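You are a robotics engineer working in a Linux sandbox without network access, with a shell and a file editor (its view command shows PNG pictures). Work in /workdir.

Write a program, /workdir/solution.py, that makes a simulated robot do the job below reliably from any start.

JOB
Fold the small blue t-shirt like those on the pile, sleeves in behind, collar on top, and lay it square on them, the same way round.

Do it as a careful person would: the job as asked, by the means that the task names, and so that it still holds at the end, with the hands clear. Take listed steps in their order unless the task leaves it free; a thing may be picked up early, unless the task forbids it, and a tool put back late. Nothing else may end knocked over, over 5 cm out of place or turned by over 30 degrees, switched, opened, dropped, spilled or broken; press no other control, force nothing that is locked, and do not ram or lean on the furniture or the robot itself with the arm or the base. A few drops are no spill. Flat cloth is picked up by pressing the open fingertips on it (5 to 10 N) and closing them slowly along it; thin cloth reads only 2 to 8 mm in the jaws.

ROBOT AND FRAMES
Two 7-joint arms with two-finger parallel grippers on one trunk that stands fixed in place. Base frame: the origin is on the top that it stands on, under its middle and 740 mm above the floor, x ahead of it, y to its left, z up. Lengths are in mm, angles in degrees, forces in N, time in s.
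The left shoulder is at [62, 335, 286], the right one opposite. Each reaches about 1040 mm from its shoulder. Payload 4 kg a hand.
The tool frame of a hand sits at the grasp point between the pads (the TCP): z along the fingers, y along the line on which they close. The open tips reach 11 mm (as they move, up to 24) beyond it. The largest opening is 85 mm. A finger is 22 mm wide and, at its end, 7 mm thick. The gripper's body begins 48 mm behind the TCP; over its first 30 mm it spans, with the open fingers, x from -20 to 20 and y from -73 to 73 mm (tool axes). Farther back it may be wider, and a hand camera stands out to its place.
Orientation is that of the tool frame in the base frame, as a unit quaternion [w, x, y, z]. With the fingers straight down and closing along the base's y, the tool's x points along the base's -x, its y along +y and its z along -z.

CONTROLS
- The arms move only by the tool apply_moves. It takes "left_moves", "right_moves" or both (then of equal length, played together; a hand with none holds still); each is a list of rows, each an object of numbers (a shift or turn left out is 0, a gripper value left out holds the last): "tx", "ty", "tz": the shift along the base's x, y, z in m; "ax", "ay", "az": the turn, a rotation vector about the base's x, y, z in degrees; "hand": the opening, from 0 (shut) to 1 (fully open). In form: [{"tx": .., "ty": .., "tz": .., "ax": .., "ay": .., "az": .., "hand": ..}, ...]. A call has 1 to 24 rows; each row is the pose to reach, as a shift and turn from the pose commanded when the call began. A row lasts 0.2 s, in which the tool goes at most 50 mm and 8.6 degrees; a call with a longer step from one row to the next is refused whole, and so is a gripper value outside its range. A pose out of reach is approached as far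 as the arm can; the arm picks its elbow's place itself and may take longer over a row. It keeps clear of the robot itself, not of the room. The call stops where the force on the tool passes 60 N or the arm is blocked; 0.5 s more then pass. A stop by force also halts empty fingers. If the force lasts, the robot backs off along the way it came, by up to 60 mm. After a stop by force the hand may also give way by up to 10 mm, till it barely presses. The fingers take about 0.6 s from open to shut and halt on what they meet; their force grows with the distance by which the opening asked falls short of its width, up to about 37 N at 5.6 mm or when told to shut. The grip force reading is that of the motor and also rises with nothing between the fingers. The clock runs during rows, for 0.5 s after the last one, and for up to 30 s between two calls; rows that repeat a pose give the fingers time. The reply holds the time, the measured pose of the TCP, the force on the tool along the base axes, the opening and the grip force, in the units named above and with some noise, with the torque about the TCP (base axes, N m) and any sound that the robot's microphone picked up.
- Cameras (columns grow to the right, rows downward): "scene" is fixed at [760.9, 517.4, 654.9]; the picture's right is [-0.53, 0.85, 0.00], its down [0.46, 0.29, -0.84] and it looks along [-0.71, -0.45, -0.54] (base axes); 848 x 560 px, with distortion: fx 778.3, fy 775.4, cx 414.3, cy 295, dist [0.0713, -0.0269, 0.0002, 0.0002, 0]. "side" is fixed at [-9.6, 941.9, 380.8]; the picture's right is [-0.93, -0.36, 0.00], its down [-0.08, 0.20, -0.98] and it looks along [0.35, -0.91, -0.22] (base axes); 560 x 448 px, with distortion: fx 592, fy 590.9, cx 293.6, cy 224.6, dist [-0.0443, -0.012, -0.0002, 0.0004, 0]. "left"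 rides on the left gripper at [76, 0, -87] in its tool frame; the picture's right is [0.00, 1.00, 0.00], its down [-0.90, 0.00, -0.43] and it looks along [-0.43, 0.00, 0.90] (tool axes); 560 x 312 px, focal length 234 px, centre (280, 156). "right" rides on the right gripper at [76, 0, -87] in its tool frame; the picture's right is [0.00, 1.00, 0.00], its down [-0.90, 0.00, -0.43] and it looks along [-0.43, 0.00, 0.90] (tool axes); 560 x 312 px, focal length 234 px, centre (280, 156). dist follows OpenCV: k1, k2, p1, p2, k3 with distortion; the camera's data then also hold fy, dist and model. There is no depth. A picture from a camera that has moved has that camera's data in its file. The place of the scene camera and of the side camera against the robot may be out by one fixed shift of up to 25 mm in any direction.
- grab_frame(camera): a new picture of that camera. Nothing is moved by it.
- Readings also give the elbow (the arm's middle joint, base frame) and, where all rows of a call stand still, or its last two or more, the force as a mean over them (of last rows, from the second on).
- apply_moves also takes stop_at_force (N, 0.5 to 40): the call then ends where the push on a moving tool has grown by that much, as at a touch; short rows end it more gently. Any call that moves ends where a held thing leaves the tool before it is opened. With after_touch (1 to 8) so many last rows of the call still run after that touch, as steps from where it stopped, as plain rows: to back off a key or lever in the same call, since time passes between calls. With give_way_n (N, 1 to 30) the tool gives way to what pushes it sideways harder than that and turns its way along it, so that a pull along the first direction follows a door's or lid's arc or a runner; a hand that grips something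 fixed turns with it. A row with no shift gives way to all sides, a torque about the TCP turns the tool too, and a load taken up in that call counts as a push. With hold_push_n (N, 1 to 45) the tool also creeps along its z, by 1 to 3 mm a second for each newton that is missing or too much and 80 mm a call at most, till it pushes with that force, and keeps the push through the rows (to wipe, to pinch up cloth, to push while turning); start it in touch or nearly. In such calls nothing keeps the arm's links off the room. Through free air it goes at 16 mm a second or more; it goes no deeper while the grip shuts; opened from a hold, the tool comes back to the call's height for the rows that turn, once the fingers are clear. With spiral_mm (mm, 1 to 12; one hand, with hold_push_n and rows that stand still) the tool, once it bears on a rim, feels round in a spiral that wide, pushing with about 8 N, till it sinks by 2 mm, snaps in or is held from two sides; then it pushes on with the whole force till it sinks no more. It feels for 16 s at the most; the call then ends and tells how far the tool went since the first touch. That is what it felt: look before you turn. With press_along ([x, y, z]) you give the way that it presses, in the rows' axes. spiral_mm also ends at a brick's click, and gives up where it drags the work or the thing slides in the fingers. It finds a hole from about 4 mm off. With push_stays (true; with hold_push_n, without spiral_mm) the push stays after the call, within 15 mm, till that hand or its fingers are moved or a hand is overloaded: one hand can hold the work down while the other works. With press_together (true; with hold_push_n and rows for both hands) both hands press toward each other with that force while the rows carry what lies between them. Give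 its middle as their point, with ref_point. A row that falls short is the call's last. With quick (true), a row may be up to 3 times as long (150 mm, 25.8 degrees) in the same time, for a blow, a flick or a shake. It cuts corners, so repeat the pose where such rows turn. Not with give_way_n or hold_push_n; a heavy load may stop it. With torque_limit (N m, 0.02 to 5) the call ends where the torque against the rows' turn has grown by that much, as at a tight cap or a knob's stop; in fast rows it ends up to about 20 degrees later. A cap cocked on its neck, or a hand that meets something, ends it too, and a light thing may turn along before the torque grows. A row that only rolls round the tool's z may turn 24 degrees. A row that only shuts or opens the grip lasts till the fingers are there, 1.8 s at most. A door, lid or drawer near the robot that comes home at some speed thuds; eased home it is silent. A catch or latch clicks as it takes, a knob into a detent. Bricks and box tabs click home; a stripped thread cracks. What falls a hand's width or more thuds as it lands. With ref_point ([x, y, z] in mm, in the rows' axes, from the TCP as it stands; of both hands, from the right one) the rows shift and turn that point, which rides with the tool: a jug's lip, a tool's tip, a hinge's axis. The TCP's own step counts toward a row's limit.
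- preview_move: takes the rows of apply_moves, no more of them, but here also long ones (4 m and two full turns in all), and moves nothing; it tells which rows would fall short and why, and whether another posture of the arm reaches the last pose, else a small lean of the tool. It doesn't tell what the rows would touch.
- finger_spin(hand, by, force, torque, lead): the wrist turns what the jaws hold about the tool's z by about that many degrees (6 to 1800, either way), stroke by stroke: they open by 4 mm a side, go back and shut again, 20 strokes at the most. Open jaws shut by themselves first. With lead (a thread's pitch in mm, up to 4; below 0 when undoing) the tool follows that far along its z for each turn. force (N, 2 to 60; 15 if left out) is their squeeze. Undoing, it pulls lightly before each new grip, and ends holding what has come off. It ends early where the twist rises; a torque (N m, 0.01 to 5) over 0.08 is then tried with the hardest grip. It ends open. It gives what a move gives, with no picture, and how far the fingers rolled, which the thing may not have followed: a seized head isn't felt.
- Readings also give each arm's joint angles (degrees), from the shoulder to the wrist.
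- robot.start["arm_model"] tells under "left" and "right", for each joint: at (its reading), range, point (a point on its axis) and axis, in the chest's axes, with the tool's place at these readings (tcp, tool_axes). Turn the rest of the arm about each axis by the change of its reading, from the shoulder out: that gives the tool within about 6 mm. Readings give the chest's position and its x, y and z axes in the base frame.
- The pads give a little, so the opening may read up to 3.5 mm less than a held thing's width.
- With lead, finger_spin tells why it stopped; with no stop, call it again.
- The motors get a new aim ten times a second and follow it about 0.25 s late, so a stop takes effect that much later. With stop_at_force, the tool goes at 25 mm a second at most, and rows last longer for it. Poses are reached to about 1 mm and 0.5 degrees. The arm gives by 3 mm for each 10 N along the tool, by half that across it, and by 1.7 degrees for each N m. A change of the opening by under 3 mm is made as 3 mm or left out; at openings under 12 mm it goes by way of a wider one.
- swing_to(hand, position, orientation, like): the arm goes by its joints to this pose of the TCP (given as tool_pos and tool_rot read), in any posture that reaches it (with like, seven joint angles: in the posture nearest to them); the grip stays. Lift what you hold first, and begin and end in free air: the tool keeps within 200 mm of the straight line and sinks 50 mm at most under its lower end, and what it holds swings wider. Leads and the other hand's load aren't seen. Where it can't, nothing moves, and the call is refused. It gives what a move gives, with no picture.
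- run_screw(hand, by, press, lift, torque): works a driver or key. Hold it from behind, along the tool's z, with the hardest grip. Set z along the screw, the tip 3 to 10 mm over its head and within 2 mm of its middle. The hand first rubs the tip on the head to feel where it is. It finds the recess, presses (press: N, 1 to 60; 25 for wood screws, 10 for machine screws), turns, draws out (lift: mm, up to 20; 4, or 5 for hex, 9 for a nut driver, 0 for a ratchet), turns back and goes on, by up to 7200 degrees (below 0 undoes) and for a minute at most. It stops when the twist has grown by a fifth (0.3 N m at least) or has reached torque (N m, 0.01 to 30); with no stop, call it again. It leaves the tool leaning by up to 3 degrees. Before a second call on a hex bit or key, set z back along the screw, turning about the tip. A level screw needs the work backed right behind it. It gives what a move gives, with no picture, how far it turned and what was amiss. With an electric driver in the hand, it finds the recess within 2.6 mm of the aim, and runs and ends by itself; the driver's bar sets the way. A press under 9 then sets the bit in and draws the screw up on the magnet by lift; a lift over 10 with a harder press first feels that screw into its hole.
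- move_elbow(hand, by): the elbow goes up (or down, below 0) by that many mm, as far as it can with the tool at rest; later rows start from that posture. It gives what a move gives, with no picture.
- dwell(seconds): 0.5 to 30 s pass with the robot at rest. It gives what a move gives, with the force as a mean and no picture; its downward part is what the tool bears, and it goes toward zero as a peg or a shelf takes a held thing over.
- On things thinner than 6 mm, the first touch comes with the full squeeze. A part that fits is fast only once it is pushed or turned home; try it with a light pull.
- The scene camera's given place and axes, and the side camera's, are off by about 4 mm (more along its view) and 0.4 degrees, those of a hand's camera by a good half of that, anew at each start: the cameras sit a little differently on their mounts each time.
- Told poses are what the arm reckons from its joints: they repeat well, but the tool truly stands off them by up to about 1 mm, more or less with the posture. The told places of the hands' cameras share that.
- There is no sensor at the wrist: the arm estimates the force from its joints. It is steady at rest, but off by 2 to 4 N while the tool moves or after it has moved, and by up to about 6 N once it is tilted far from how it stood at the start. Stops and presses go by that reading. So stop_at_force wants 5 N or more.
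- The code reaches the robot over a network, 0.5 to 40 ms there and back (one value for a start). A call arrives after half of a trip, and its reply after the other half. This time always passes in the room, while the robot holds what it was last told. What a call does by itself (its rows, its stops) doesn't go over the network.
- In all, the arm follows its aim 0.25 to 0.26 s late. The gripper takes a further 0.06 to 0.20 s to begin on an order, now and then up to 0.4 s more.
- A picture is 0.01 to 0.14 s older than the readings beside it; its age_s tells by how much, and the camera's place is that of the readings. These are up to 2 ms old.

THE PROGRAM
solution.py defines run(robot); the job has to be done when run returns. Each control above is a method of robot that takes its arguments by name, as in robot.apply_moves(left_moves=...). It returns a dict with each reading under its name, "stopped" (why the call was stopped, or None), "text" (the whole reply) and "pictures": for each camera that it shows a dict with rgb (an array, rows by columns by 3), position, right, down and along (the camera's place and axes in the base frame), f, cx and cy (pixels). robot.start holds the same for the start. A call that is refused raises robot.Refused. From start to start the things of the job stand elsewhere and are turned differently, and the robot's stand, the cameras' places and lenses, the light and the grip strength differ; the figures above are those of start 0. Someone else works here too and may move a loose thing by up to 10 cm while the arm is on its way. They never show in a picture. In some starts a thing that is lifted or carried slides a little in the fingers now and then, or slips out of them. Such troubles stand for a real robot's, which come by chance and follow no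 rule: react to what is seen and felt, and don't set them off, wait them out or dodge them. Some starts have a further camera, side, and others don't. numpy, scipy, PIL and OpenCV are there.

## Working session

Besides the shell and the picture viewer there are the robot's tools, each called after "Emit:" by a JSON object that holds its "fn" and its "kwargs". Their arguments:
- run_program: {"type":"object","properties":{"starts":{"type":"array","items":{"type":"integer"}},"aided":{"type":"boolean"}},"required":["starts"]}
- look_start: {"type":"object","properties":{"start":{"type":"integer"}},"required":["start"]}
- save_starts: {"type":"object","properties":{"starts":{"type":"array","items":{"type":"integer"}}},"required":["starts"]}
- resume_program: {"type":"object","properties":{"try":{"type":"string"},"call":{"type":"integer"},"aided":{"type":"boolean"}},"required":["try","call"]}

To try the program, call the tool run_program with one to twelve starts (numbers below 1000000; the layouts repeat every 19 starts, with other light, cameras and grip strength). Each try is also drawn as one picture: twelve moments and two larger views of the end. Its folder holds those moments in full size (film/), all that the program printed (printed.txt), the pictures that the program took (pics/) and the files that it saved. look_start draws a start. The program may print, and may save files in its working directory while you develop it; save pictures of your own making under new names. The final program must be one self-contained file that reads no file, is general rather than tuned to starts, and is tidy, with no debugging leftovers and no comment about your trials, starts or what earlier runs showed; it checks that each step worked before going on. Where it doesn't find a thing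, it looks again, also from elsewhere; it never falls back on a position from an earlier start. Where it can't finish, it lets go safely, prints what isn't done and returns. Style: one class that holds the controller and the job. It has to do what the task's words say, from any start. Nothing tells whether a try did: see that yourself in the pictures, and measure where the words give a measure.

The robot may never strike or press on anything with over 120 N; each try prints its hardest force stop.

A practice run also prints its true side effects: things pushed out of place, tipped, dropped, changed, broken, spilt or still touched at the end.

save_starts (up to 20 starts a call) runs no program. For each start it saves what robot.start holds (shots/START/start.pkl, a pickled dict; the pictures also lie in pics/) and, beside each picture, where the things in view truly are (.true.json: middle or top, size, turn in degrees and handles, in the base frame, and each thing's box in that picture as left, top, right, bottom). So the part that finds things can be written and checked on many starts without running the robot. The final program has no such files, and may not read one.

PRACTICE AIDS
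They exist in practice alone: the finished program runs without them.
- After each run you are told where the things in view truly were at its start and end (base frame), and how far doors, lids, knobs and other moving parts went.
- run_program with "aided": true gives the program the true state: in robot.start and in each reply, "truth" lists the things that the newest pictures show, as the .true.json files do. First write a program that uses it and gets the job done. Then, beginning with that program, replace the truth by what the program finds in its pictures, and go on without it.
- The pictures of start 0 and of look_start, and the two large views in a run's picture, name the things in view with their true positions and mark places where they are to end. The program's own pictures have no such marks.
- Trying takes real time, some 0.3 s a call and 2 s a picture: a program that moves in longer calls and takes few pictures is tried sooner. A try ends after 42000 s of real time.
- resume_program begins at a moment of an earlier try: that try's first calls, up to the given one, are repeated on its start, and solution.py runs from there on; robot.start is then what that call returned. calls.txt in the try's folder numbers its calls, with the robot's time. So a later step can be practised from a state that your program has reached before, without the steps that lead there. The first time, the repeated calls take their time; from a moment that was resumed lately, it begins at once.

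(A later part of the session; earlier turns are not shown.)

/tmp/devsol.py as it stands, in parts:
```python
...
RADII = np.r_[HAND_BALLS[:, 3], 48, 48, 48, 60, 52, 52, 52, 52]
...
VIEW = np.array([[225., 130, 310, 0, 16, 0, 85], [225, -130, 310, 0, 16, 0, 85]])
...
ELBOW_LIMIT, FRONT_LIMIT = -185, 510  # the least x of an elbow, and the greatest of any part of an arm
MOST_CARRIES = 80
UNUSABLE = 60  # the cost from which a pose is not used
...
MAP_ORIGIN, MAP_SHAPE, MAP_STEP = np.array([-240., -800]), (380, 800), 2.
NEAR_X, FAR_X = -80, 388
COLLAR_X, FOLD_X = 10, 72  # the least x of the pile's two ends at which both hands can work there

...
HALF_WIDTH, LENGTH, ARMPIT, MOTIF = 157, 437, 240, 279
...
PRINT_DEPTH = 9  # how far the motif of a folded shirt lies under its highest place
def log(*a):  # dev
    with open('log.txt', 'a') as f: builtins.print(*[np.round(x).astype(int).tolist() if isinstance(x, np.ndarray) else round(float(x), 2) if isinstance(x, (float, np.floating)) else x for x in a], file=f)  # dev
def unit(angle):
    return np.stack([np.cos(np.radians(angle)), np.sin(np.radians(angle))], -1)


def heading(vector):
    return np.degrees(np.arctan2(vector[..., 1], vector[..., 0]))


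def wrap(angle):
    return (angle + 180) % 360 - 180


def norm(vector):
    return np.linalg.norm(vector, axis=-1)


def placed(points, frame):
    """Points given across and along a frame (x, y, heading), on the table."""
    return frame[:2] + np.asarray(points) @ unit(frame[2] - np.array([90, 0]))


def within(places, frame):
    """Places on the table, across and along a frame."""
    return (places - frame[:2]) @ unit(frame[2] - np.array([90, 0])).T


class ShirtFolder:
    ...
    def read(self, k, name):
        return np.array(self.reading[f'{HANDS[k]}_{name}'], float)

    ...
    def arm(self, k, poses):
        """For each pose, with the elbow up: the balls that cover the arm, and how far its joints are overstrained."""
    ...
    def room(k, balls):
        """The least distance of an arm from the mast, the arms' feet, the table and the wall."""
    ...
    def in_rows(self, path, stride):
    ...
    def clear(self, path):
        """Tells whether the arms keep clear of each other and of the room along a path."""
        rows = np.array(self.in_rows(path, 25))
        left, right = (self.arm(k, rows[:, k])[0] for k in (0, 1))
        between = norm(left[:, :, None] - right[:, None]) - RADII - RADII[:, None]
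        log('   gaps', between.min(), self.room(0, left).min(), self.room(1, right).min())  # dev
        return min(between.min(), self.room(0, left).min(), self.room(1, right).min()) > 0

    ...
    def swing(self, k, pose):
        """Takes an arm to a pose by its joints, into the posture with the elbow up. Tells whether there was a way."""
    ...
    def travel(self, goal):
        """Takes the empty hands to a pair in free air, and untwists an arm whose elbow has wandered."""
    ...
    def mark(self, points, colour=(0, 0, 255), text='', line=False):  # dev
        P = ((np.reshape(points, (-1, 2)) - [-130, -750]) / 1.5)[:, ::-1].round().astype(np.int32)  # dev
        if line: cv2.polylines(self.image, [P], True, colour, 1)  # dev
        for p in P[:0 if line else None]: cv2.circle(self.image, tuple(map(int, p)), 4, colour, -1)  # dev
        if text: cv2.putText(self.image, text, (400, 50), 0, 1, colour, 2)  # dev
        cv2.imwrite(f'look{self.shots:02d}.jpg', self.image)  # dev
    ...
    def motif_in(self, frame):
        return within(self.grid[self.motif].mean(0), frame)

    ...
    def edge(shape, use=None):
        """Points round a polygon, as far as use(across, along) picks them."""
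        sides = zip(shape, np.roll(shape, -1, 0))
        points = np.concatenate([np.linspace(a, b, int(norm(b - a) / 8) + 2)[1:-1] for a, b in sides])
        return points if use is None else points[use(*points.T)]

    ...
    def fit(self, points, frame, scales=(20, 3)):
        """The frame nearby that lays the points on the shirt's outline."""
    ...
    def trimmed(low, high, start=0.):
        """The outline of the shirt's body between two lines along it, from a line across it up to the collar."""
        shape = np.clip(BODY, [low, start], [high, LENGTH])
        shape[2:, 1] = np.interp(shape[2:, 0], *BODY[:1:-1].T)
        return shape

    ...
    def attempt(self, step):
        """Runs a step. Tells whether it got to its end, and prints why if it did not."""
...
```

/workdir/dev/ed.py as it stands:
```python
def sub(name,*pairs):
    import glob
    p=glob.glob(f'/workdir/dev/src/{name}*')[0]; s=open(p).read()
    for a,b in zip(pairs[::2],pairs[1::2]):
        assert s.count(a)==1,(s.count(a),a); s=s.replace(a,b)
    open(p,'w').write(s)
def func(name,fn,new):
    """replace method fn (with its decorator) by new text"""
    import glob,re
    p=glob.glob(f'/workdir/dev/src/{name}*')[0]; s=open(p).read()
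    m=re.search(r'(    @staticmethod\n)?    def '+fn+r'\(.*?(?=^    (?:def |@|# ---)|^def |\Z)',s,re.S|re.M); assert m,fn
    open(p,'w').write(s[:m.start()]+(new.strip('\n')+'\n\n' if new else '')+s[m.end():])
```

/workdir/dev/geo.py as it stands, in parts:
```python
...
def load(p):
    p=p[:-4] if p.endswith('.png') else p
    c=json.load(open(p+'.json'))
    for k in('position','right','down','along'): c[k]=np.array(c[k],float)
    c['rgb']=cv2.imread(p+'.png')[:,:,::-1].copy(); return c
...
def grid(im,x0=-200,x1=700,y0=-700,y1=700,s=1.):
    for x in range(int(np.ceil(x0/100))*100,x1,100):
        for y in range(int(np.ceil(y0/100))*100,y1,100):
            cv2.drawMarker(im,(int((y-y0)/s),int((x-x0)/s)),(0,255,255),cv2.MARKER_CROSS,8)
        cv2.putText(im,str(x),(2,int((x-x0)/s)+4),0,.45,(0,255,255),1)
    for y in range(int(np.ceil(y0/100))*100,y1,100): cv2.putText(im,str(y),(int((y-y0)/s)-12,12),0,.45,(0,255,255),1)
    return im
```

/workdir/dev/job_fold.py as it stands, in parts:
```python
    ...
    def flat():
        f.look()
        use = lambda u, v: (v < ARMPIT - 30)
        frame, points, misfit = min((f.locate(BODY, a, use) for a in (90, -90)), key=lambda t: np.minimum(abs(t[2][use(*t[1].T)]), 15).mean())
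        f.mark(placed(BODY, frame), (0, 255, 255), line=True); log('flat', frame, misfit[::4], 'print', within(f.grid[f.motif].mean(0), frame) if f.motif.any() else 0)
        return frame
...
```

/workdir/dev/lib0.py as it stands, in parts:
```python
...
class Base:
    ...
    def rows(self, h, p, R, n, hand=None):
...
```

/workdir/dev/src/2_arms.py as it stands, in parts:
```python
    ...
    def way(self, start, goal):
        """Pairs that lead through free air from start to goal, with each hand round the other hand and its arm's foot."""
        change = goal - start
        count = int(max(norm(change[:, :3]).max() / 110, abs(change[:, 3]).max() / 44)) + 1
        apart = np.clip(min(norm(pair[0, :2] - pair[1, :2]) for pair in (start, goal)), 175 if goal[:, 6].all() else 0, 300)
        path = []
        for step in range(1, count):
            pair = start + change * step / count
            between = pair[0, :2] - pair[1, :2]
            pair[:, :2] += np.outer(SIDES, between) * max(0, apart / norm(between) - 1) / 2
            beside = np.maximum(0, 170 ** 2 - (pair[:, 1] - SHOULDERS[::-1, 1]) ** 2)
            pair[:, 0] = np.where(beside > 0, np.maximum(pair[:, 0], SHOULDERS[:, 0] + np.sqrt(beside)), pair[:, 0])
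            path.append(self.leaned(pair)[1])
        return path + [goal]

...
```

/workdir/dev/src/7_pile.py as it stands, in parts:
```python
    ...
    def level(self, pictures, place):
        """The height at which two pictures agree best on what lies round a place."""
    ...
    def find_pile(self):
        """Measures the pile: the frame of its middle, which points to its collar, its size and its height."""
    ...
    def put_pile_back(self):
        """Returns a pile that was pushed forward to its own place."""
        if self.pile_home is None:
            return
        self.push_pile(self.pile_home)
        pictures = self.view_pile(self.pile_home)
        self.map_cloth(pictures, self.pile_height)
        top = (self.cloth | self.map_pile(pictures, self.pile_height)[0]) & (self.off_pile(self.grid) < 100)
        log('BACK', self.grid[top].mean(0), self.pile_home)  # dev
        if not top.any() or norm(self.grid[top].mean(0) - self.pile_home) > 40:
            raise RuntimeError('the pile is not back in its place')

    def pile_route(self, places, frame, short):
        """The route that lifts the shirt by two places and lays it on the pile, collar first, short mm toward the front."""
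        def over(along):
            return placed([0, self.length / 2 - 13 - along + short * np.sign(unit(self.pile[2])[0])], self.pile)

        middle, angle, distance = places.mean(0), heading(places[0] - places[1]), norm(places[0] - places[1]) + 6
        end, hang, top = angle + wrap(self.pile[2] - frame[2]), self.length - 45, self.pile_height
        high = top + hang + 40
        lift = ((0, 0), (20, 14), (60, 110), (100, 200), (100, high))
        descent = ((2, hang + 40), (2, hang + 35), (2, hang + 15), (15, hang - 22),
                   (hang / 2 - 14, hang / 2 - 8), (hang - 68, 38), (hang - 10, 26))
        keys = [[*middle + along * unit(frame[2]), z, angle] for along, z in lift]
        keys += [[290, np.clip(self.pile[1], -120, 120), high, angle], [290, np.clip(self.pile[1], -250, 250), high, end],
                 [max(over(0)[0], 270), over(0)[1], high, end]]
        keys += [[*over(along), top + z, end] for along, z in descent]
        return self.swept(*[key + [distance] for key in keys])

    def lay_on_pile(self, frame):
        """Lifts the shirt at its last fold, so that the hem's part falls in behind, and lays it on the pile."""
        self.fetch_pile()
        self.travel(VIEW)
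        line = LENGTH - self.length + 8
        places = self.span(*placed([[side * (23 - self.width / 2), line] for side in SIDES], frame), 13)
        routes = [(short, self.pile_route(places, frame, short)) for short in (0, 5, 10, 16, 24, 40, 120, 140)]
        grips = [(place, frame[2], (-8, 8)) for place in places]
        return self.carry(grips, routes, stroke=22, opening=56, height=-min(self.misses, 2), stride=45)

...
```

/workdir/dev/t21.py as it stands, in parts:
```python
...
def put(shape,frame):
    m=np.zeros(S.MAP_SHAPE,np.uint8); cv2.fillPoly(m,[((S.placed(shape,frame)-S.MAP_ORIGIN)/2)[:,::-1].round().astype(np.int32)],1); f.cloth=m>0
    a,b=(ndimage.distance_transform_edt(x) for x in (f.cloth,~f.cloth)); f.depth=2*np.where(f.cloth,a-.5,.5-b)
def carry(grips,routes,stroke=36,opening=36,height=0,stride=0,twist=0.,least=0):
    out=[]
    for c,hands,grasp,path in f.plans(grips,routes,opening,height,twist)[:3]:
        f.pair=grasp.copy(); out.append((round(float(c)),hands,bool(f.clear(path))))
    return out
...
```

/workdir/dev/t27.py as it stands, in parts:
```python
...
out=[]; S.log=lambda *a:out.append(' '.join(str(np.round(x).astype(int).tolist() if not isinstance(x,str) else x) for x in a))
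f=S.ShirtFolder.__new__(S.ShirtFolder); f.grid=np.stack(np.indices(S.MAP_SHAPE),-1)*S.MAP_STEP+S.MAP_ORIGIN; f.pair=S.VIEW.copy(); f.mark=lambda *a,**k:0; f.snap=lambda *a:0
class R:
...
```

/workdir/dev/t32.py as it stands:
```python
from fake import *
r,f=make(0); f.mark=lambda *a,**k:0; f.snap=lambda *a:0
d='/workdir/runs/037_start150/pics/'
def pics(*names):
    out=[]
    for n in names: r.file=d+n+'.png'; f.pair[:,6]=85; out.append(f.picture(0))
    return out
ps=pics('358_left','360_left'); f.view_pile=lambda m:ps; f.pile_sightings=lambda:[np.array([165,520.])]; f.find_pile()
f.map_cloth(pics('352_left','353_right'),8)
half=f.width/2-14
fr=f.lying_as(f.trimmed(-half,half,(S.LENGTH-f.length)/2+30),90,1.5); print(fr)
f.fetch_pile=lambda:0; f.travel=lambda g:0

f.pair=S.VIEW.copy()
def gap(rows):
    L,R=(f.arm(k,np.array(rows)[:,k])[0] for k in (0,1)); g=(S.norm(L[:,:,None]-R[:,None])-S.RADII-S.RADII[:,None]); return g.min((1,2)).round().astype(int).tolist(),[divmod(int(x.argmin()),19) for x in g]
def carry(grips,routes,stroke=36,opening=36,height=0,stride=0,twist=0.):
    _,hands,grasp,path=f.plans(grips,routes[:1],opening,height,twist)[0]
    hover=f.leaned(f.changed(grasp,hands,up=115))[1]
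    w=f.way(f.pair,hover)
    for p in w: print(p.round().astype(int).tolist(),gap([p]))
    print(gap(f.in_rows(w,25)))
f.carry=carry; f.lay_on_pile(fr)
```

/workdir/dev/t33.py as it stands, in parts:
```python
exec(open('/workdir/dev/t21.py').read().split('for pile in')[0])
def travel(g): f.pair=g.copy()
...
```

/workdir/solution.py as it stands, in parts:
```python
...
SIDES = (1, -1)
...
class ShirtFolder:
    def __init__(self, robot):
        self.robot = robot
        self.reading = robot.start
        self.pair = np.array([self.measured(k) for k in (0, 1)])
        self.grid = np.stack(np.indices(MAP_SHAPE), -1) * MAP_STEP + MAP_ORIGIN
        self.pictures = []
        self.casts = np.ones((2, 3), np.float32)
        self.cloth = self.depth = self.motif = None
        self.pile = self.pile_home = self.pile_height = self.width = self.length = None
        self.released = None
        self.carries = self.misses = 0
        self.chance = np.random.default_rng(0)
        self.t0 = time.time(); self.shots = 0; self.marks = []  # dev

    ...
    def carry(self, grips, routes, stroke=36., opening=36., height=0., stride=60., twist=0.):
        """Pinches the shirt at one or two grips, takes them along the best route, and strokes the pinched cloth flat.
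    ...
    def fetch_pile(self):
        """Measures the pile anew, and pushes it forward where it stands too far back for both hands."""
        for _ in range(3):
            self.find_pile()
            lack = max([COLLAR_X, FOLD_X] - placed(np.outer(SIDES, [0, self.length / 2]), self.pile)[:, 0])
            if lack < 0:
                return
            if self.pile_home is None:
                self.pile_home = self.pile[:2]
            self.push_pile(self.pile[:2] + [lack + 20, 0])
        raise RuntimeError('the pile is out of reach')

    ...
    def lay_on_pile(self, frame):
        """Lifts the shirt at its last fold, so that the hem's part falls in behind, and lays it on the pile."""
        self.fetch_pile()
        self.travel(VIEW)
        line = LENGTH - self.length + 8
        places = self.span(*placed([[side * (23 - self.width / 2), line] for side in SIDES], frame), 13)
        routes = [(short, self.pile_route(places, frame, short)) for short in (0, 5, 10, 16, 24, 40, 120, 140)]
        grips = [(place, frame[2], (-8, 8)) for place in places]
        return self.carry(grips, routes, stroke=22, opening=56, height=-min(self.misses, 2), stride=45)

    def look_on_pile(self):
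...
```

```bash
cd /workdir/dev; python3 - <<'E'
from ed import *
func('7','neat','''    def protrusion(self):
        """How far anything sticks out of the shirt on the pile, as a bulge of a side or as a tip below the collar."""
        outline = within(self.outline(self.cloth), self.pile)
        slices = [outline[abs(outline[:, 1] - along) < 6, 0] for along in range(-100, 90, 10)]
        sides = np.array([[across.max(initial=0), -across.min(initial=0)] for across in slices])
        beyond_core = ndimage.distance_transform_edt(self.depth < 20) * MAP_STEP - 18
        tips = beyond_core[self.cloth & (within(self.grid, self.pile)[..., 1] < 60)]
        return max((sides.max(0) - np.median(sides, 0)).max(), tips.max(initial=0))

    def neat(self):
        """Tells whether the shirt on the pile has the pile's size and edges, and is square, centred and flat.

        The margin on the 25 mm allowed at the edges is cut down once many carries have been spent.
        """
        outline = within(self.outline(self.cloth), self.pile)
        beyond = np.array([outline.max(0), -outline.min(0)]) - [self.width / 2, self.length / 2]
        shape = self.trimmed(-self.width / 2, self.width / 2, LENGTH - self.length) - [0, LENGTH - self.length / 2]
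        frame = self.fit(self.edge(shape), self.pile, [15])
        misfit = self.misfit(self.edge(shape), frame)
        thickness = self.level(self.pictures, self.grid[self.motif].mean(0)) + PRINT_DEPTH - self.pile_height
        self.mark(placed(shape, frame), (0, 255, 255), line=True); self.mark(placed(shape, self.pile), (0, 255, 0), line=True); log('ONPILE', within(frame[:2], self.pile), wrap(frame[2] - self.pile[2]), 'size', beyond.sum(0), 'beyond', beyond.ravel(), 'misfit', np.r_[misfit.min(), misfit.max()], 'bulge', self.protrusion(), 'motif', self.motif_in(frame), 'thick', thickness)  # dev
        slack = 5 * (self.carries > MOST_CARRIES / 2)
        fitting = abs(beyond.sum(0)).max() < 20 and -18 - slack < beyond.min() and beyond.max() < 14 + slack
        square = -24 < misfit.min() and misfit.max() < 13 and abs(wrap(frame[2] - self.pile[2])) < 7
        return fitting and square and self.protrusion() < 15 and abs(self.motif_in(frame)[0]) < 16 and thickness < 54
''')
sub('7','''        routes = [(short, self.pile_route(places, frame, short)) for short in (0, 5, 10, 16, 24, 40, 120, 140)]''',
'''        routes = [(3 * short, self.pile_route(places, frame, short)) for short in (0, 5, 10, 16)]''',
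'''            return placed([0, self.length / 2 - 13 - along + short * np.sign(unit(self.pile[2])[0])], self.pile)
''','''            return placed([aside, self.length / 2 - 13 - along + short * np.sign(unit(self.pile[2])[0])], self.pile)
''',
'''        middle, angle, distance = places.mean(0), heading(places[0] - places[1]), norm(places[0] - places[1]) + 6
''','''        aside = -3 * np.sign(unit(frame[2])[1])  # the side that was folded first stands out a little
        middle, angle, distance = places.mean(0), heading(places[0] - places[1]), norm(places[0] - places[1]) + 6
''',
'''        """Returns a pile that was pushed forward to its own place."""
        if self.pile_home is None:
''','''        """Returns a pile that was pushed well forward to its own place."""
        if self.pile_home is None or norm(self.pile[:2] - self.pile_home) < 30:
''')
sub('1','MOST_CARRIES = 80','MOST_CARRIES = 110','COLLAR_X, FOLD_X = 10, 72','COLLAR_X, FOLD_X = 36, 72')
E
python3 build.py; python3 t27.py 037 | sed 's/pile.*size/size/; s/motif.*//' | head -30; sed -n 1,40p job_once.py; cat build.py
```

```text
1175 lines

def run(robot):
    f = ShirtFolder(robot); carry, square = f.carry, f.square_up; left = [22]
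    def capped(*a, **k):
        if left[0] <= 0: f.carries = MOST_CARRIES
        n = f.carries; r = carry(*a, **k); left[0] -= f.carries - n
        return r
    def once():
        left[0] = 2; r = square(); log('RESULT neat', r); return r
    f.carry, f.square_up = capped, once
    f.work()
"""build.py [final] [job file]: joins dev/src into solution.py"""
import sys,glob,re
final='final' in sys.argv
files=sorted(glob.glob('/workdir/dev/src/[0-9]_*.py'))
text=''.join(open(f).read() for f in files)
for a in sys.argv[1:]:
    if a.endswith('.py'): text+=open(a).read()
out=[]
for l in text.split('\n'):
    if final:
        if l.rstrip().endswith('# dev'): continue
        l=l.replace('#> ','')
    elif '#> ' in l: continue
    out.append(l)
open('/workdir/solution.py','w').write('\n'.join(out)); compile('\n'.join(out),'solution.py','exec'); print(len(out),'lines')Traceback (most recent call last):
  File "/workdir/dev/t27.py", line 33, in <module>
    ok=f.look_on_pile(); neat=f.face_up() and f.neat(); r=(rect(ps,f.pile,f.pile_height+16,n+(' ok' if ok and neat else ' X')),f'{n} {ok and neat} pile {f.pile.round().astype(int).tolist()} h{f.pile_height} {out[-1][7:]}')
                                              ~~~~~~^^
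  File "/tmp/devsol.py", line 1095, in neat
    slack = 5 * (self.carries > MOST_CARRIES / 2)
                 ^^^^^^^^^^^^
AttributeError: 'ShirtFolder' object has no attribute 'carries'
```

```bash
cd /workdir/dev; sed -i 's/f.pair=S.VIEW.copy(); f.mark=/f.pair=S.VIEW.copy(); f.carries=0; f.mark=/' t27.py; python3 t27.py 037 | sed 's/pile.*size/size/; s/motif.*//; s/size.*bulge/bulge/' | tr '\n' ';'; nproc; cat > t34.py <<'E'
import os; os.environ['OMP_NUM_THREADS']='1'
exec(open('/workdir/dev/t21.py').read().split('def carry')[0])
from multiprocessing import Pool
class Got(Exception): pass
def one(i):
    g=np.random.default_rng(i); pile=[[165,520,182],[214,520,181],[195,-513,4]][i%3]; flip=i%10==9
    fr=np.array([g.uniform(255,325),g.uniform(-310,-130),g.uniform(80,100)]); 
    if flip: fr*=[1,-1,-1]
    w=g.uniform(146,176); f.pile=np.array(pile,float); put(f.trimmed(-w/2,w/2,138),fr)
    if f.grid[f.cloth][:,0].max()>405: return None
    f.pair=S.VIEW.copy(); f.travel=lambda g:0; f.misses=0; f.astray=lambda k:np.zeros(3); seen=[]
    plans=S.ShirtFolder.plans; clear=S.ShirtFolder.clear
    def P(*a): seen[:]=plans(f,*a); return list(seen)
    n=[0]
    def C(p): n[0]+=1; return clear(f,p)
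    def Rr(p): raise Got()
    f.plans,f.clear,f.reachable=P,C,Rr
    try: f.lay_on_pile(fr); res=('NONE',len(seen))
    except Got:
        p=seen[n[0]-1]; end=p[3][-1][:,:2].mean(0); short=(S.within(end,f.pile)[1]-(229/2-13-174))*np.sign(S.unit(f.pile[2])[0]); res=(n[0],round(p[0]),round(short))
    return pile[0],fr.round().tolist(),round(w),res
with Pool(os.cpu_count()) as p: R=[r for r in p.map(one,range(150)) if r]
print(len(R))
for r in sorted(R): 
    if r[3][0]!=1 or r[3][2]: print(r)
E
time python3 t34.py
```

```text
140 True bulge 11 ;141 True bulge 11 ;143 True bulge 12 ;145 False bulge 8 ;145 True bulge 12 ;147 False bulge 8 ;147 True bulge 13 ;149 False bulge 10 ;149 True bulge 8 ;150 False bulge 6 ;150 False bulge 9 ;150 False bulge 10 ;151 True bulge 13 ;152 True bulge 8 ;153 False bulge 18 ;153 False bulge 9 ;153 False bulge 13 ;153 True bulge 11 ;154 False bulge 22 ;154 False bulge 18 ;154 False bulge 17 ;157 False bulge 10 ;157 True bulge 8 ;2
101
(165, [261.0, -267.0, 96.0], 163, (1, 33, 5))
(165, [265.0, -165.0, 95.0], 172, (1, 41, 5))
(165, [266.0, -280.0, 90.0], 166, (1, 40, 5))
(165, [270.0, -282.0, 93.0], 167, (1, 40, 5))
(165, [278.0, -237.0, 91.0], 161, (1, 30, 5))
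(165, [282.0, -203.0, 90.0], 167, (1, 40, 5))
(165, [282.0, 268.0, -98.0], 173, (1, 79, 16))
(165, [284.0, -145.0, 90.0], 171, (1, 39, 5))
(165, [285.0, -272.0, 98.0], 164, (1, 31, 5))
(165, [293.0, -259.0, 98.0], 176, (1, 40, 5))
(165, [295.0, -215.0, 95.0], 170, (1, 40, 5))
(165, [295.0, -169.0, 91.0], 174, (1, 41, 5))
(165, [306.0, -284.0, 89.0], 167, (1, 44, 5))
(165, [306.0, -148.0, 95.0], 173, (1, 39, 5))
(165, [309.0, -231.0, 97.0], 167, (1, 34, 5))
(165, [316.0, 258.0, -92.0], 169, (1, 81, 16))
(165, [324.0, -169.0, 93.0], 163, (1, 35, 5))
(214, [318.0, -298.0, 93.0], 160, ('NONE', 4))
(214, [319.0, 297.0, -98.0], 147, ('NONE', 4))
real	2m48.071s
user	5m18.850s
sys	0m11.055s
```

```bash
cd /workdir/dev; python3 - <<'E'
s=open('t34.py').read().split('with Pool')[0]
s=s.replace("    def C(p): n[0]+=1; return clear(f,p)","""    def C(p):
        n[0]+=1; rows=np.array(f.in_rows(p,25)); L,R=(f.arm(k,rows[:,k])[0] for k in (0,1)); g=S.norm(L[:,:,None]-R[:,None])-S.RADII-S.RADII[:,None]
        b=g.min((1,2)); j=b.argmin(); print(len(rows),[(int(x.argmin()),int(x.min())) for x in (b,f.room(0,L),f.room(1,R))],divmod(int(g[j].argmin()),19),rows[j].round().tolist()); return clear(f,p)""")
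s=s.replace("    if flip: fr*=[1,-1,-1]\n","    if flip: fr*=[1,-1,-1]\n    if round(abs(fr[1])) not in (297,298) or fr[0]<317: return\n")
s+='''
for i in range(150):
    r_=one(i)
    if r_: print(r_)
'''
open('t35.py','w').write(s)
E
python3 t35.py
```

```text
93 [(12, 0), (22, 18), (73, 18)] (5, 6) [[355.0, -44.0, 139.0, 10.0, -8.0, 7.0, 56.0], [229.0, -99.0, 137.0, 10.0, 6.0, -4.0, 56.0]]
93 [(12, 0), (22, 18), (72, 17)] (5, 6) [[355.0, -44.0, 139.0, 10.0, -8.0, 7.0, 56.0], [229.0, -99.0, 137.0, 10.0, 6.0, -4.0, 56.0]]
91 [(12, 0), (22, 18), (70, 18)] (5, 6) [[355.0, -44.0, 139.0, 10.0, -8.0, 7.0, 56.0], [229.0, -99.0, 137.0, 10.0, 6.0, -4.0, 56.0]]
91 [(12, 0), (22, 18), (70, 21)] (5, 6) [[355.0, -44.0, 139.0, 10.0, -8.0, 7.0, 56.0], [229.0, -99.0, 137.0, 10.0, 6.0, -4.0, 56.0]]
(214, [318.0, -298.0, 93.0], 160, ('NONE', 4))
92 [(11, -8), (21, 80), (16, 9)] (6, 5) [[221.0, 105.0, 137.0, -14.0, 6.0, 9.0, 56.0], [334.0, 40.0, 140.0, -7.0, -9.0, -6.0, 56.0]]
92 [(11, -8), (21, 80), (16, 9)] (6, 5) [[221.0, 105.0, 137.0, -14.0, 6.0, 9.0, 56.0], [334.0, 40.0, 140.0, -7.0, -9.0, -6.0, 56.0]]
90 [(11, -8), (21, 80), (16, 9)] (6, 5) [[221.0, 105.0, 137.0, -14.0, 6.0, 9.0, 56.0], [334.0, 40.0, 140.0, -7.0, -9.0, -6.0, 56.0]]
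90 [(11, -8), (21, 80), (16, 9)] (6, 5) [[221.0, 105.0, 137.0, -14.0, 6.0, 9.0, 56.0], [334.0, 40.0, 140.0, -7.0, -9.0, -6.0, 56.0]]
(214, [319.0, 297.0, -98.0], 147, ('NONE', 4))
```

```bash
cd /workdir/dev; python3 - <<'E'
from ed import *
sub('2','''        apart = np.clip(min(norm(pair[0, :2] - pair[1, :2]) for pair in (start, goal)), 175 if goal[:, 6].all() else 0, 300)
''','''        apart = min(300, *(norm(pair[0, :2] - pair[1, :2]) for pair in (start, goal)))
        if apart < 175 and goal[:, 6].all():
            apart, count = 175, 2 * count
''')
E
python3 build.py; python3 t35.py | cut -c1-70; python3 t32.py | tail -1 | cut -c1-120; python3 t34.py | grep -v ', 5))'
```

```text
1177 lines
95 [(21, 2), (24, 18), (75, 18)] (5, 6) [[368.0, -79.0, 10.0, 11.0, -1
(214, [318.0, -298.0, 93.0], 160, (1, 33, 0))
95 [(19, 3), (24, 80), (19, 9)] (6, 5) [[228.0, 92.0, 51.0, -16.0, 0.0
(214, [319.0, 297.0, -98.0], 147, (1, 33, 0))
([107, 93, 81, 71, 61, 53, 61, 68, 64, 61, 57, 45, 40, 42, 29, 22, 23], [(2, 3), (2, 3), (2, 3), (2, 3), (2, 3), (2, 3),
101
(165, [282.0, 268.0, -98.0], 173, (1, 79, 16))
(165, [316.0, 258.0, -92.0], 169, (1, 81, 16))
```

```bash
cd /workdir/dev; cat > job_pushleft.py <<'E'

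def run(robot):
    global COLLAR_X
    COLLAR_X = 66
    f = ShirtFolder(robot)
    for k in (0, 1):
        if abs(f.read(k, 'joint angles')[2]) > 60:
            f.swing(k, f.pair[k] + [0, 0, 30, 0, 0, 0, 0])
    f.find_pile(); f.travel(VIEW); print(f.pile)
    f.attempt(f.fetch_pile); print(f.pile)
    f.travel(VIEW)
    if f.pile_home is not None and robot.start['left_tool_pos'][0] % 1 < .5:
        f.attempt(f.put_pile_back); f.find_pile(); print(f.pile)
    f.travel(VIEW)
E
python3 build.py job_pushleft.py
```

```text
1191 lines
```

Emit:
{"fn": "run_program", "kwargs": {"starts": [141,150,152]}}

```text
start 141: the program ran to its end; ended at 86 s after 31 calls; force stops 0; side effects: none; picture: runs/038_start141/film.png
truly, at the start (base frame, mm): small blue t-shirt middle [259.0, 125.0, 26.0], its own corners (two of the hem, then the upper outer ends) [[241.0, 130.0, 1.0], [281.0, 76.0, 1.0], [306.0, 43.0, 5.0], [186.0, 191.0, 1.0]], the middle of its top edge [272.0, 11.0, 1.0], 24% lying open; folded old t-shirt middle [164.0, 520.0, 31.0], turned 91.0 degrees; folded old t-shirt middle [165.0, 528.0, 10.0], turned 89.0 degrees
truly, at the end (base frame, mm): small blue t-shirt middle [259.0, 125.0, 26.0], its own corners (two of the hem, then the upper outer ends) [[241.0, 130.0, 1.0], [281.0, 76.0, 1.0], [306.0, 43.0, 5.0], [186.0, 191.0, 1.0]], the middle of its top edge [272.0, 11.0, 1.0], 24% lying open
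[ 167.63580322  517.60803223 -178.73380721]
[187.87504578 521.81213379 182.93630862]

start 150: the program ran to its end; ended at 98 s after 46 calls; force stops 0; side effects: none; picture: runs/038_start150/film.png
truly, at the start (base frame, mm): small blue t-shirt middle [254.0, 179.0, 26.0], its own corners (two of the hem, then the upper outer ends) [[236.0, 185.0, 1.0], [273.0, 129.0, 1.0], [296.0, 94.0, 5.0], [184.0, 249.0, 1.0]], the middle of its top edge [260.0, 64.0, 1.0], 24% lying open; folded old t-shirt middle [164.0, 520.0, 31.0], turned 91.0 degrees; folded old t-shirt middle [164.0, 528.0, 10.0], turned 89.0 degrees
truly, at the end (base frame, mm): small blue t-shirt middle [254.0, 179.0, 26.0], its own corners (two of the hem, then the upper outer ends) [[236.0, 185.0, 1.0], [273.0, 129.0, 1.0], [296.0, 94.0, 5.0], [184.0, 249.0, 1.0]], the middle of its top edge [260.0, 64.0, 1.0], 24% lying open
[167.23681641 519.72253418 181.60714948]
[189.28482056 521.32342529 182.35330963]
[188.95568848 521.52935791 182.7367487 ]

start 152: the program ran to its end; ended at 98 s after 51 calls; force stops 0; side effects: none; picture: runs/038_start152/film.png
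truly, at the start (base frame, mm): small blue t-shirt middle [222.0, 213.0, 26.0], its own corners (two of the hem, then the upper outer ends) [[206.0, 223.0, 1.0], [229.0, 160.0, 1.0], [244.0, 121.0, 5.0], [170.0, 297.0, 1.0]], the middle of its top edge [202.0, 100.0, 1.0], 24% lying open; folded old t-shirt middle [164.0, 520.0, 31.0], turned 91.0 degrees; folded old t-shirt middle [165.0, 528.0, 10.0], turned 89.0 degrees
truly, at the end (base frame, mm): small blue t-shirt middle [222.0, 213.0, 26.0], its own corners (two of the hem, then the upper outer ends) [[206.0, 223.0, 1.0], [229.0, 160.0, 1.0], [244.0, 121.0, 5.0], [170.0, 297.0, 1.0]], the middle of its top edge [202.0, 100.0, 1.0], 24% lying open
[164.9649353  519.62329102 181.33001387]
[184.92486572 520.90423584 181.10332096]
[185.09088135 520.60821533 180.79095262]
```

```bash
cd /workdir; python3 - <<'E'
import glob,json
for n in (0,1,2,5,14):
    for p in sorted(glob.glob(f'/workdir/shots/{n}/pics/*.true.json')):
        t=json.load(open(p)); t=t if isinstance(t,list) else t.get('things',t)
        o=[(x.get('middle'),x.get('turn')) for x in t if 'old' in str(x)]
        if len(o)>1: print(n,o); break
E
grep -h "^PILE" runs/0[23]*/log.txt | awk '{print $2,$3}' | tr -d '[],' | awk '{print int($1/10+.5)*10, int($2/20+($2>0?.5:-.5))*20}' | sort | uniq -c | sort -k2n | tr '\n' ';'
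```

```text
0 [(None, None), (None, None)]
1 [(None, None), (None, None)]
2 [(None, None), (None, None)]
5 [(None, None), (None, None)]
14 [(None, None), (None, None)]
     11 30 -520;      2 40 -520;     27 130 -520;     12 140 -520;     23 160 520;     96 170 520;      1 190 -500;      1 190 -520;      5 190 520;      1 200 -520;     11 200 -500;      6 210 520;     11 220 520;
```

```bash
cd /workdir/dev; python3 - <<'E'
from ed import *
sub('7','''        return self.carry(grips, routes, stroke=22, opening=56, height=-min(self.misses, 2), stride=45)
''','''        done = self.carry(grips, routes, stroke=22, opening=56, height=-min(self.misses, 2), stride=45)
        if done is None:
            self.pile_margin = min(self.pile_margin + 25, 50)
        return done
''','''            lack = max([COLLAR_X, FOLD_X] - placed(np.outer(SIDES, [0, self.length / 2]), self.pile)[:, 0])
''','''            ends = placed(np.outer(SIDES, [0, self.length / 2]), self.pile)
            lack = max([COLLAR_X, FOLD_X] - ends[:, 0]) + self.pile_margin
''')
sub('1','''        self.carries = self.misses = 0
''','''        self.carries = self.misses = self.pile_margin = 0
''')
E
rm -rf src_039; cp -r src src_039; python3 build.py final; python3 -m pyflakes ../solution.py 2>&1 | head; grep -n -E "log\(|# dev|traceback|self\.mark|snap" ../solution.py; awk 'length>130' ../solution.py | wc -l
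```

```text
1133 lines
python3.13: No module named pyflakes
343:                       shade=np.log(picture['rgb'].astype(np.float32).sum(2) + 10))
0
```

Emit:
{"fn": "run_program", "kwargs": {"starts": [158,161,163,165,166,167,169,172,173,174,175,176]}}

```text
start 158: the program ran to its end; ended at 357 s after 171 calls; force stops 0; side effects: none; picture: runs/039_start158/film.png
truly, at the start (base frame, mm): small blue t-shirt middle [238.0, 183.0, 26.0], its own corners (two of the hem, then the upper outer ends) [[219.0, 182.0, 1.0], [273.0, 143.0, 1.0], [308.0, 119.0, 5.0], [147.0, 223.0, 1.0]], the middle of its top edge [285.0, 78.0, 1.0], 24% lying open; folded old t-shirt middle [164.0, 520.0, 31.0], turned 91.0 degrees; folded old t-shirt middle [164.0, 528.0, 10.0], turned 89.0 degrees
truly, at the end (base frame, mm): small blue t-shirt middle [200.0, 525.0, 57.0], its own corners (two of the hem, then the upper outer ends) [[234.0, 491.0, 71.0], [238.0, 556.0, 68.0], [125.0, 511.0, 43.0], [138.0, 552.0, 59.0]], the middle of its top edge [75.0, 499.0, 49.0], 27% lying open

start 161: the program ran to its end; ended at 2353 s after 1150 calls; force stops 0; side effects: none; picture: runs/039_start161/film.png
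truly, at the start (base frame, mm): small blue t-shirt middle [234.0, 135.0, 26.0], its own corners (two of the hem, then the upper outer ends) [[217.0, 145.0, 1.0], [241.0, 82.0, 1.0], [256.0, 43.0, 5.0], [181.0, 219.0, 1.0]], the middle of its top edge [215.0, 22.0, 1.0], 24% lying open; folded old t-shirt middle [164.0, 520.0, 31.0], turned 91.0 degrees; folded old t-shirt middle [164.0, 528.0, 10.0], turned 89.0 degrees
truly, at the end (base frame, mm): small blue t-shirt middle [201.0, 514.0, 57.0], its own corners (two of the hem, then the upper outer ends) [[239.0, 496.0, 69.0], [251.0, 565.0, 67.0], [142.0, 564.0, 68.0], [124.0, 527.0, 52.0]], the middle of its top edge [66.0, 502.0, 44.0], 26% lying open
The fold did not come out neatly: beginning again.
The fold did not come out neatly: beginning again.

start 163: the program ran to its end; ended at 424 s after 209 calls; force stops 0; side effects: none; picture: runs/039_start163/film.png
truly, at the start (base frame, mm): small blue t-shirt middle [184.0, 102.0, 26.0], its own corners (two of the hem, then the upper outer ends) [[165.0, 103.0, 1.0], [215.0, 58.0, 1.0], [247.0, 31.0, 5.0], [99.0, 152.0, 1.0]], the middle of its top edge [219.0, -7.0, 1.0], 24% lying open; folded old t-shirt middle [164.0, 520.0, 31.0], turned 91.0 degrees; folded old t-shirt middle [165.0, 528.0, 10.0], turned 89.0 degrees
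truly, at the end (base frame, mm): small blue t-shirt middle [197.0, 520.0, 56.0], its own corners (two of the hem, then the upper outer ends) [[238.0, 481.0, 70.0], [218.0, 558.0, 65.0], [120.0, 467.0, 46.0], [137.0, 576.0, 47.0]], the middle of its top edge [61.0, 512.0, 43.0], 26% lying open

start 165: the program ran to its end; ended at 397 s after 188 calls; force stops 0; side effects: none; picture: runs/039_start165/film.png
truly, at the start (base frame, mm): small blue t-shirt middle [167.0, 165.0, 26.0], its own corners (two of the hem, then the upper outer ends) [[148.0, 168.0, 1.0], [193.0, 119.0, 1.0], [222.0, 88.0, 5.0], [87.0, 224.0, 1.0]], the middle of its top edge [190.0, 53.0, 1.0], 24% lying open; folded old t-shirt middle [164.0, 520.0, 31.0], turned 91.0 degrees; folded old t-shirt middle [165.0, 528.0, 10.0], turned 89.0 degrees
truly, at the end (base frame, mm): small blue t-shirt middle [191.0, 520.0, 57.0], its own corners (two of the hem, then the upper outer ends) [[213.0, 458.0, 75.0], [240.0, 549.0, 66.0], [136.0, 556.0, 64.0], [146.0, 531.0, 53.0]], the middle of its top edge [56.0, 519.0, 43.0], 27% lying open

start 166: the program ran to its end; ended at 521 s after 256 calls; force stops 0; side effects: none; picture: runs/039_start166/film.png
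truly, at the start (base frame, mm): small blue t-shirt middle [144.0, -153.0, 26.0], its own corners (two of the hem, then the upper outer ends) [[159.0, -165.0, 1.0], [142.0, -100.0, 1.0], [130.0, -59.0, 5.0], [188.0, -242.0, 1.0]], the middle of its top edge [174.0, -42.0, 1.0], 24% lying open; folded old t-shirt middle [136.0, -520.0, 31.0], turned -89.0 degrees; folded old t-shirt middle [135.0, -528.0, 10.0], turned -91.0 degrees
truly, at the end (base frame, mm): small blue t-shirt middle [112.0, -514.0, 58.0], its own corners (two of the hem, then the upper outer ends) [[47.0, -472.0, 63.0], [76.0, -530.0, 73.0], [154.0, -498.0, 58.0], [173.0, -573.0, 49.0]], the middle of its top edge [244.0, -520.0, 43.0], 26% lying open

start 167: the program ran to its end; ended at 2736 s after 1323 calls; force stops 0; side effects: none; picture: runs/039_start167/film.png
truly, at the start (base frame, mm): small blue t-shirt middle [139.0, 140.0, 26.0], its own corners (two of the hem, then the upper outer ends) [[121.0, 146.0, 1.0], [157.0, 90.0, 1.0], [180.0, 54.0, 5.0], [71.0, 211.0, 1.0]], the middle of its top edge [143.0, 25.0, 1.0], 24% lying open; folded old t-shirt middle [164.0, 520.0, 31.0], turned 91.0 degrees; folded old t-shirt middle [164.0, 528.0, 10.0], turned 89.0 degrees
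truly, at the end (base frame, mm): small blue t-shirt middle [200.0, 518.0, 57.0], its own corners (two of the hem, then the upper outer ends) [[238.0, 476.0, 68.0], [235.0, 566.0, 68.0], [179.0, 537.0, 43.0], [120.0, 547.0, 57.0]], the middle of its top edge [58.0, 549.0, 43.0], 28% lying open
The fold did not come out neatly: beginning again.
The fold did not come out neatly: beginning again.

start 169: the program ran to its end; ended at 829 s after 383 calls; force stops 0; side effects: none; picture: runs/039_start169/film.png
truly, at the start (base frame, mm): small blue t-shirt middle [254.0, 179.0, 26.0], its own corners (two of the hem, then the upper outer ends) [[236.0, 184.0, 1.0], [273.0, 129.0, 1.0], [297.0, 94.0, 5.0], [184.0, 249.0, 1.0]], the middle of its top edge [260.0, 64.0, 1.0], 24% lying open; folded old t-shirt middle [164.0, 520.0, 31.0], turned 91.0 degrees; folded old t-shirt middle [165.0, 528.0, 10.0], turned 89.0 degrees
truly, at the end (base frame, mm): small blue t-shirt middle [196.0, 526.0, 58.0], its own corners (two of the hem, then the upper outer ends) [[230.0, 479.0, 71.0], [231.0, 545.0, 70.0], [146.0, 588.0, 59.0], [132.0, 551.0, 59.0]], the middle of its top edge [58.0, 527.0, 44.0], 25% lying open
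The fold did not come out neatly: beginning again.

start 172: the program ran to its end; ended at 1359 s after 627 calls; force stops 0; side effects: none; picture: runs/039_start172/film.png
truly, at the start (base frame, mm): small blue t-shirt middle [169.0, 176.0, 26.0], its own corners (two of the hem, then the upper outer ends) [[151.0, 180.0, 1.0], [193.0, 128.0, 1.0], [220.0, 95.0, 5.0], [94.0, 239.0, 1.0]], the middle of its top edge [186.0, 62.0, 1.0], 24% lying open; folded old t-shirt middle [164.0, 520.0, 31.0], turned 91.0 degrees; folded old t-shirt middle [164.0, 528.0, 10.0], turned 89.0 degrees
truly, at the end (base frame, mm): small blue t-shirt middle [196.0, 533.0, 60.0], its own corners (two of the hem, then the upper outer ends) [[230.0, 484.0, 66.0], [215.0, 548.0, 73.0], [136.0, 583.0, 63.0], [127.0, 562.0, 56.0]], the middle of its top edge [50.0, 532.0, 43.0], 27% lying open
The fold did not come out neatly: beginning again.

start 173: the program ran to its end; ended at 1225 s after 589 calls; force stops 0; side effects: none; picture: runs/039_start173/film.png
truly, at the start (base frame, mm): small blue t-shirt middle [-19.0, -183.0, 26.0], its own corners (two of the hem, then the upper outer ends) [[0.0, -183.0, 1.0], [-53.0, -142.0, 1.0], [-87.0, -117.0, 5.0], [70.0, -226.0, 1.0]], the middle of its top edge [-63.0, -77.0, 1.0], 24% lying open
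truly, at the end (base frame, mm): small blue t-shirt middle [20.0, -527.0, 56.0], its own corners (two of the hem, then the upper outer ends) [[-8.0, -490.0, 70.0], [-30.0, -580.0, 60.0], [114.0, -498.0, 43.0], [75.0, -571.0, 53.0]], the middle of its top edge [152.0, -512.0, 43.0], 28% lying open
The fold did not come out neatly: beginning again.

start 174: the program ran to its end; ended at 635 s after 312 calls; force stops 0; side effects: none; picture: runs/039_start174/film.png
truly, at the start (base frame, mm): small blue t-shirt middle [250.0, 113.0, 26.0], its own corners (two of the hem, then the upper outer ends) [[234.0, 124.0, 1.0], [253.0, 60.0, 1.0], [266.0, 20.0, 5.0], [204.0, 201.0, 1.0]], the middle of its top edge [222.0, 2.0, 1.0], 24% lying open; folded old t-shirt middle [164.0, 520.0, 31.0], turned 91.0 degrees; folded old t-shirt middle [165.0, 528.0, 10.0], turned 89.0 degrees
truly, at the end (base frame, mm): small blue t-shirt middle [200.0, 515.0, 57.0], its own corners (two of the hem, then the upper outer ends) [[239.0, 476.0, 68.0], [236.0, 544.0, 65.0], [115.0, 559.0, 55.0], [122.0, 537.0, 58.0]], the middle of its top edge [68.0, 503.0, 47.0], 27% lying open

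start 175: the program ran to its end; ended at 340 s after 154 calls; force stops 0; side effects: none; picture: runs/039_start175/film.png
truly, at the start (base frame, mm): small blue t-shirt middle [261.0, 206.0, 26.0], its own corners (two of the hem, then the upper outer ends) [[242.0, 210.0, 1.0], [284.0, 158.0, 1.0], [310.0, 125.0, 5.0], [185.0, 270.0, 1.0]], the middle of its top edge [277.0, 92.0, 1.0], 23% lying open; folded old t-shirt middle [164.0, 520.0, 31.0], turned 91.0 degrees; folded old t-shirt middle [165.0, 528.0, 10.0], turned 89.0 degrees
truly, at the end (base frame, mm): small blue t-shirt middle [199.0, 521.0, 57.0], its own corners (two of the hem, then the upper outer ends) [[225.0, 495.0, 69.0], [263.0, 606.0, 50.0], [135.0, 549.0, 58.0], [123.0, 553.0, 43.0]], the middle of its top edge [68.0, 513.0, 43.0], 28% lying open

start 176: the program ran to its end; ended at 958 s after 470 calls; force stops 0; side effects: none; picture: runs/039_start176/film.png
truly, at the start (base frame, mm): small blue t-shirt middle [124.0, -164.0, 26.0], its own corners (two of the hem, then the upper outer ends) [[139.0, -176.0, 1.0], [122.0, -111.0, 1.0], [110.0, -70.0, 5.0], [168.0, -253.0, 1.0]], the middle of its top edge [154.0, -54.0, 1.0], 24% lying open; folded old t-shirt middle [136.0, -520.0, 31.0], turned -89.0 degrees; folded old t-shirt middle [135.0, -528.0, 10.0], turned -91.0 degrees
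truly, at the end (base frame, mm): small blue t-shirt middle [117.0, -508.0, 58.0], its own corners (two of the hem, then the upper outer ends) [[75.0, -481.0, 71.0], [80.0, -545.0, 76.0], [185.0, -527.0, 43.0], [159.0, -507.0, 42.0]], the middle of its top edge [250.0, -496.0, 43.0], 27% lying open
The fold did not come out neatly: beginning again.
```

```bash
cd /workdir/dev; python3 t27.py 039; python3 t27.py 039 last >/dev/null
```

```text
158 True pile [165, 521, 182] h42 [-1, -7] 3 size [13, -4] beyond [0, -11, 13, 7] misfit [-15, 7] bulge 15 motif [-5, -37] thick 41
161 False pile [170, 516, 181] h47 [-12, 0] 2 size [9, 10] beyond [-7, 3, 17, 7] misfit [-13, 9] bulge 8 motif [-10, -36] thick 39
161 False pile [170, 517, 181] h46 [-3, -7] -5 size [28, 11] beyond [16, -1, 12, 12] misfit [-12, 15] bulge 14 motif [1, -28] thick 28
161 True pile [170, 517, 181] h45 [-12, -6] 3 size [-4, 3] beyond [-15, -4, 11, 6] misfit [-17, 3] bulge 12 motif [2, -33] thick 43
163 True pile [166, 521, 182] h43 [-2, 1] -1 size [-15, -1] beyond [-10, 1, -6, -2] misfit [-14, 4] bulge 6 motif [-2, -36] thick 38
165 True pile [168, 518, 181] h44 [-4, 4] -2 size [6, 0] beyond [0, 4, 5, -4] misfit [-15, 5] bulge 11 motif [1, -40] thick 41
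166 True pile [194, -510, 5] h47 [-2, 1] -4 size [2, -3] beyond [1, -1, 2, -2] misfit [-20, 4] bulge 11 motif [6, -44] thick 42
167 False pile [165, 520, 182] h43 [-4, 14] -2 size [27, 11] beyond [8, 18, 19, -7] misfit [-6, 17] bulge 11 motif [2, -45] thick 39
167 False pile [165, 520, 182] h42 [4, 11] 0 size [3, 7] beyond [5, 12, -2, -5] misfit [-29, 7] bulge 12 motif [1, -40] thick 38
167 True pile [164, 519, 182] h42 [0, -5] -2 size [1, 6] beyond [-1, -2, 2, 8] misfit [-15, 12] bulge 11 motif [12, -29] thick 35
169 False pile [164, 520, 181] h44 [-8, 10] 1 size [5, 11] beyond [-4, 15, 9, -4] misfit [-10, 8] bulge 8 motif [1, -40] thick 45
169 True pile [163, 519, 181] h43 [1, 1] 0 size [-15, 3] beyond [-8, 3, -8, -1] misfit [-22, 6] bulge 7 motif [10, -31] thick 39
172 False pile [166, 522, 182] h47 [2, 5] 2 size [-3, 4] beyond [-3, 6, 0, -3] misfit [-16, 5] bulge 16 motif [5, -37] thick 38
172 True pile [166, 522, 181] h47 [7, 3] 0 size [-7, 4] beyond [5, 2, -11, 2] misfit [-19, 5] bulge 10 motif [6, -40] thick 49
173 False pile [197, -516, 3] h43 [5, 2] -4 size [-7, 15] beyond [0, 6, -7, 9] misfit [-28, 11] bulge 16 motif [8, -27] thick 38
173 True pile [198, -516, 3] h41 [6, 2] -1 size [7, 10] beyond [12, 5, -6, 5] misfit [-18, 8] bulge 14 motif [-2, -40] thick 40
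174 True pile [167, 521, 181] h42 [-7, -4] 0 size [4, 0] beyond [-4, -5, 9, 5] misfit [-12, 5] bulge 10 motif [0, -35] thick 35
175 True pile [164, 519, 183] h42 [-3, -5] 0 size [4, -4] beyond [-2, -9, 6, 5] misfit [-15, 3] bulge 7 motif [-5, -32] thick 42
176 False pile [197, -512, 4] h48 [-5, -5] -6 size [17, 5] beyond [2, -2, 15, 7] misfit [-11, 4] bulge 19 motif [1, -43] thick 44
176 True pile [197, -512, 4] h49 [-11, 4] -1 size [9, 3] beyond [-4, 4, 13, -1] misfit [-16, 6] bulge 15 motif [1, -42] thick 41
```

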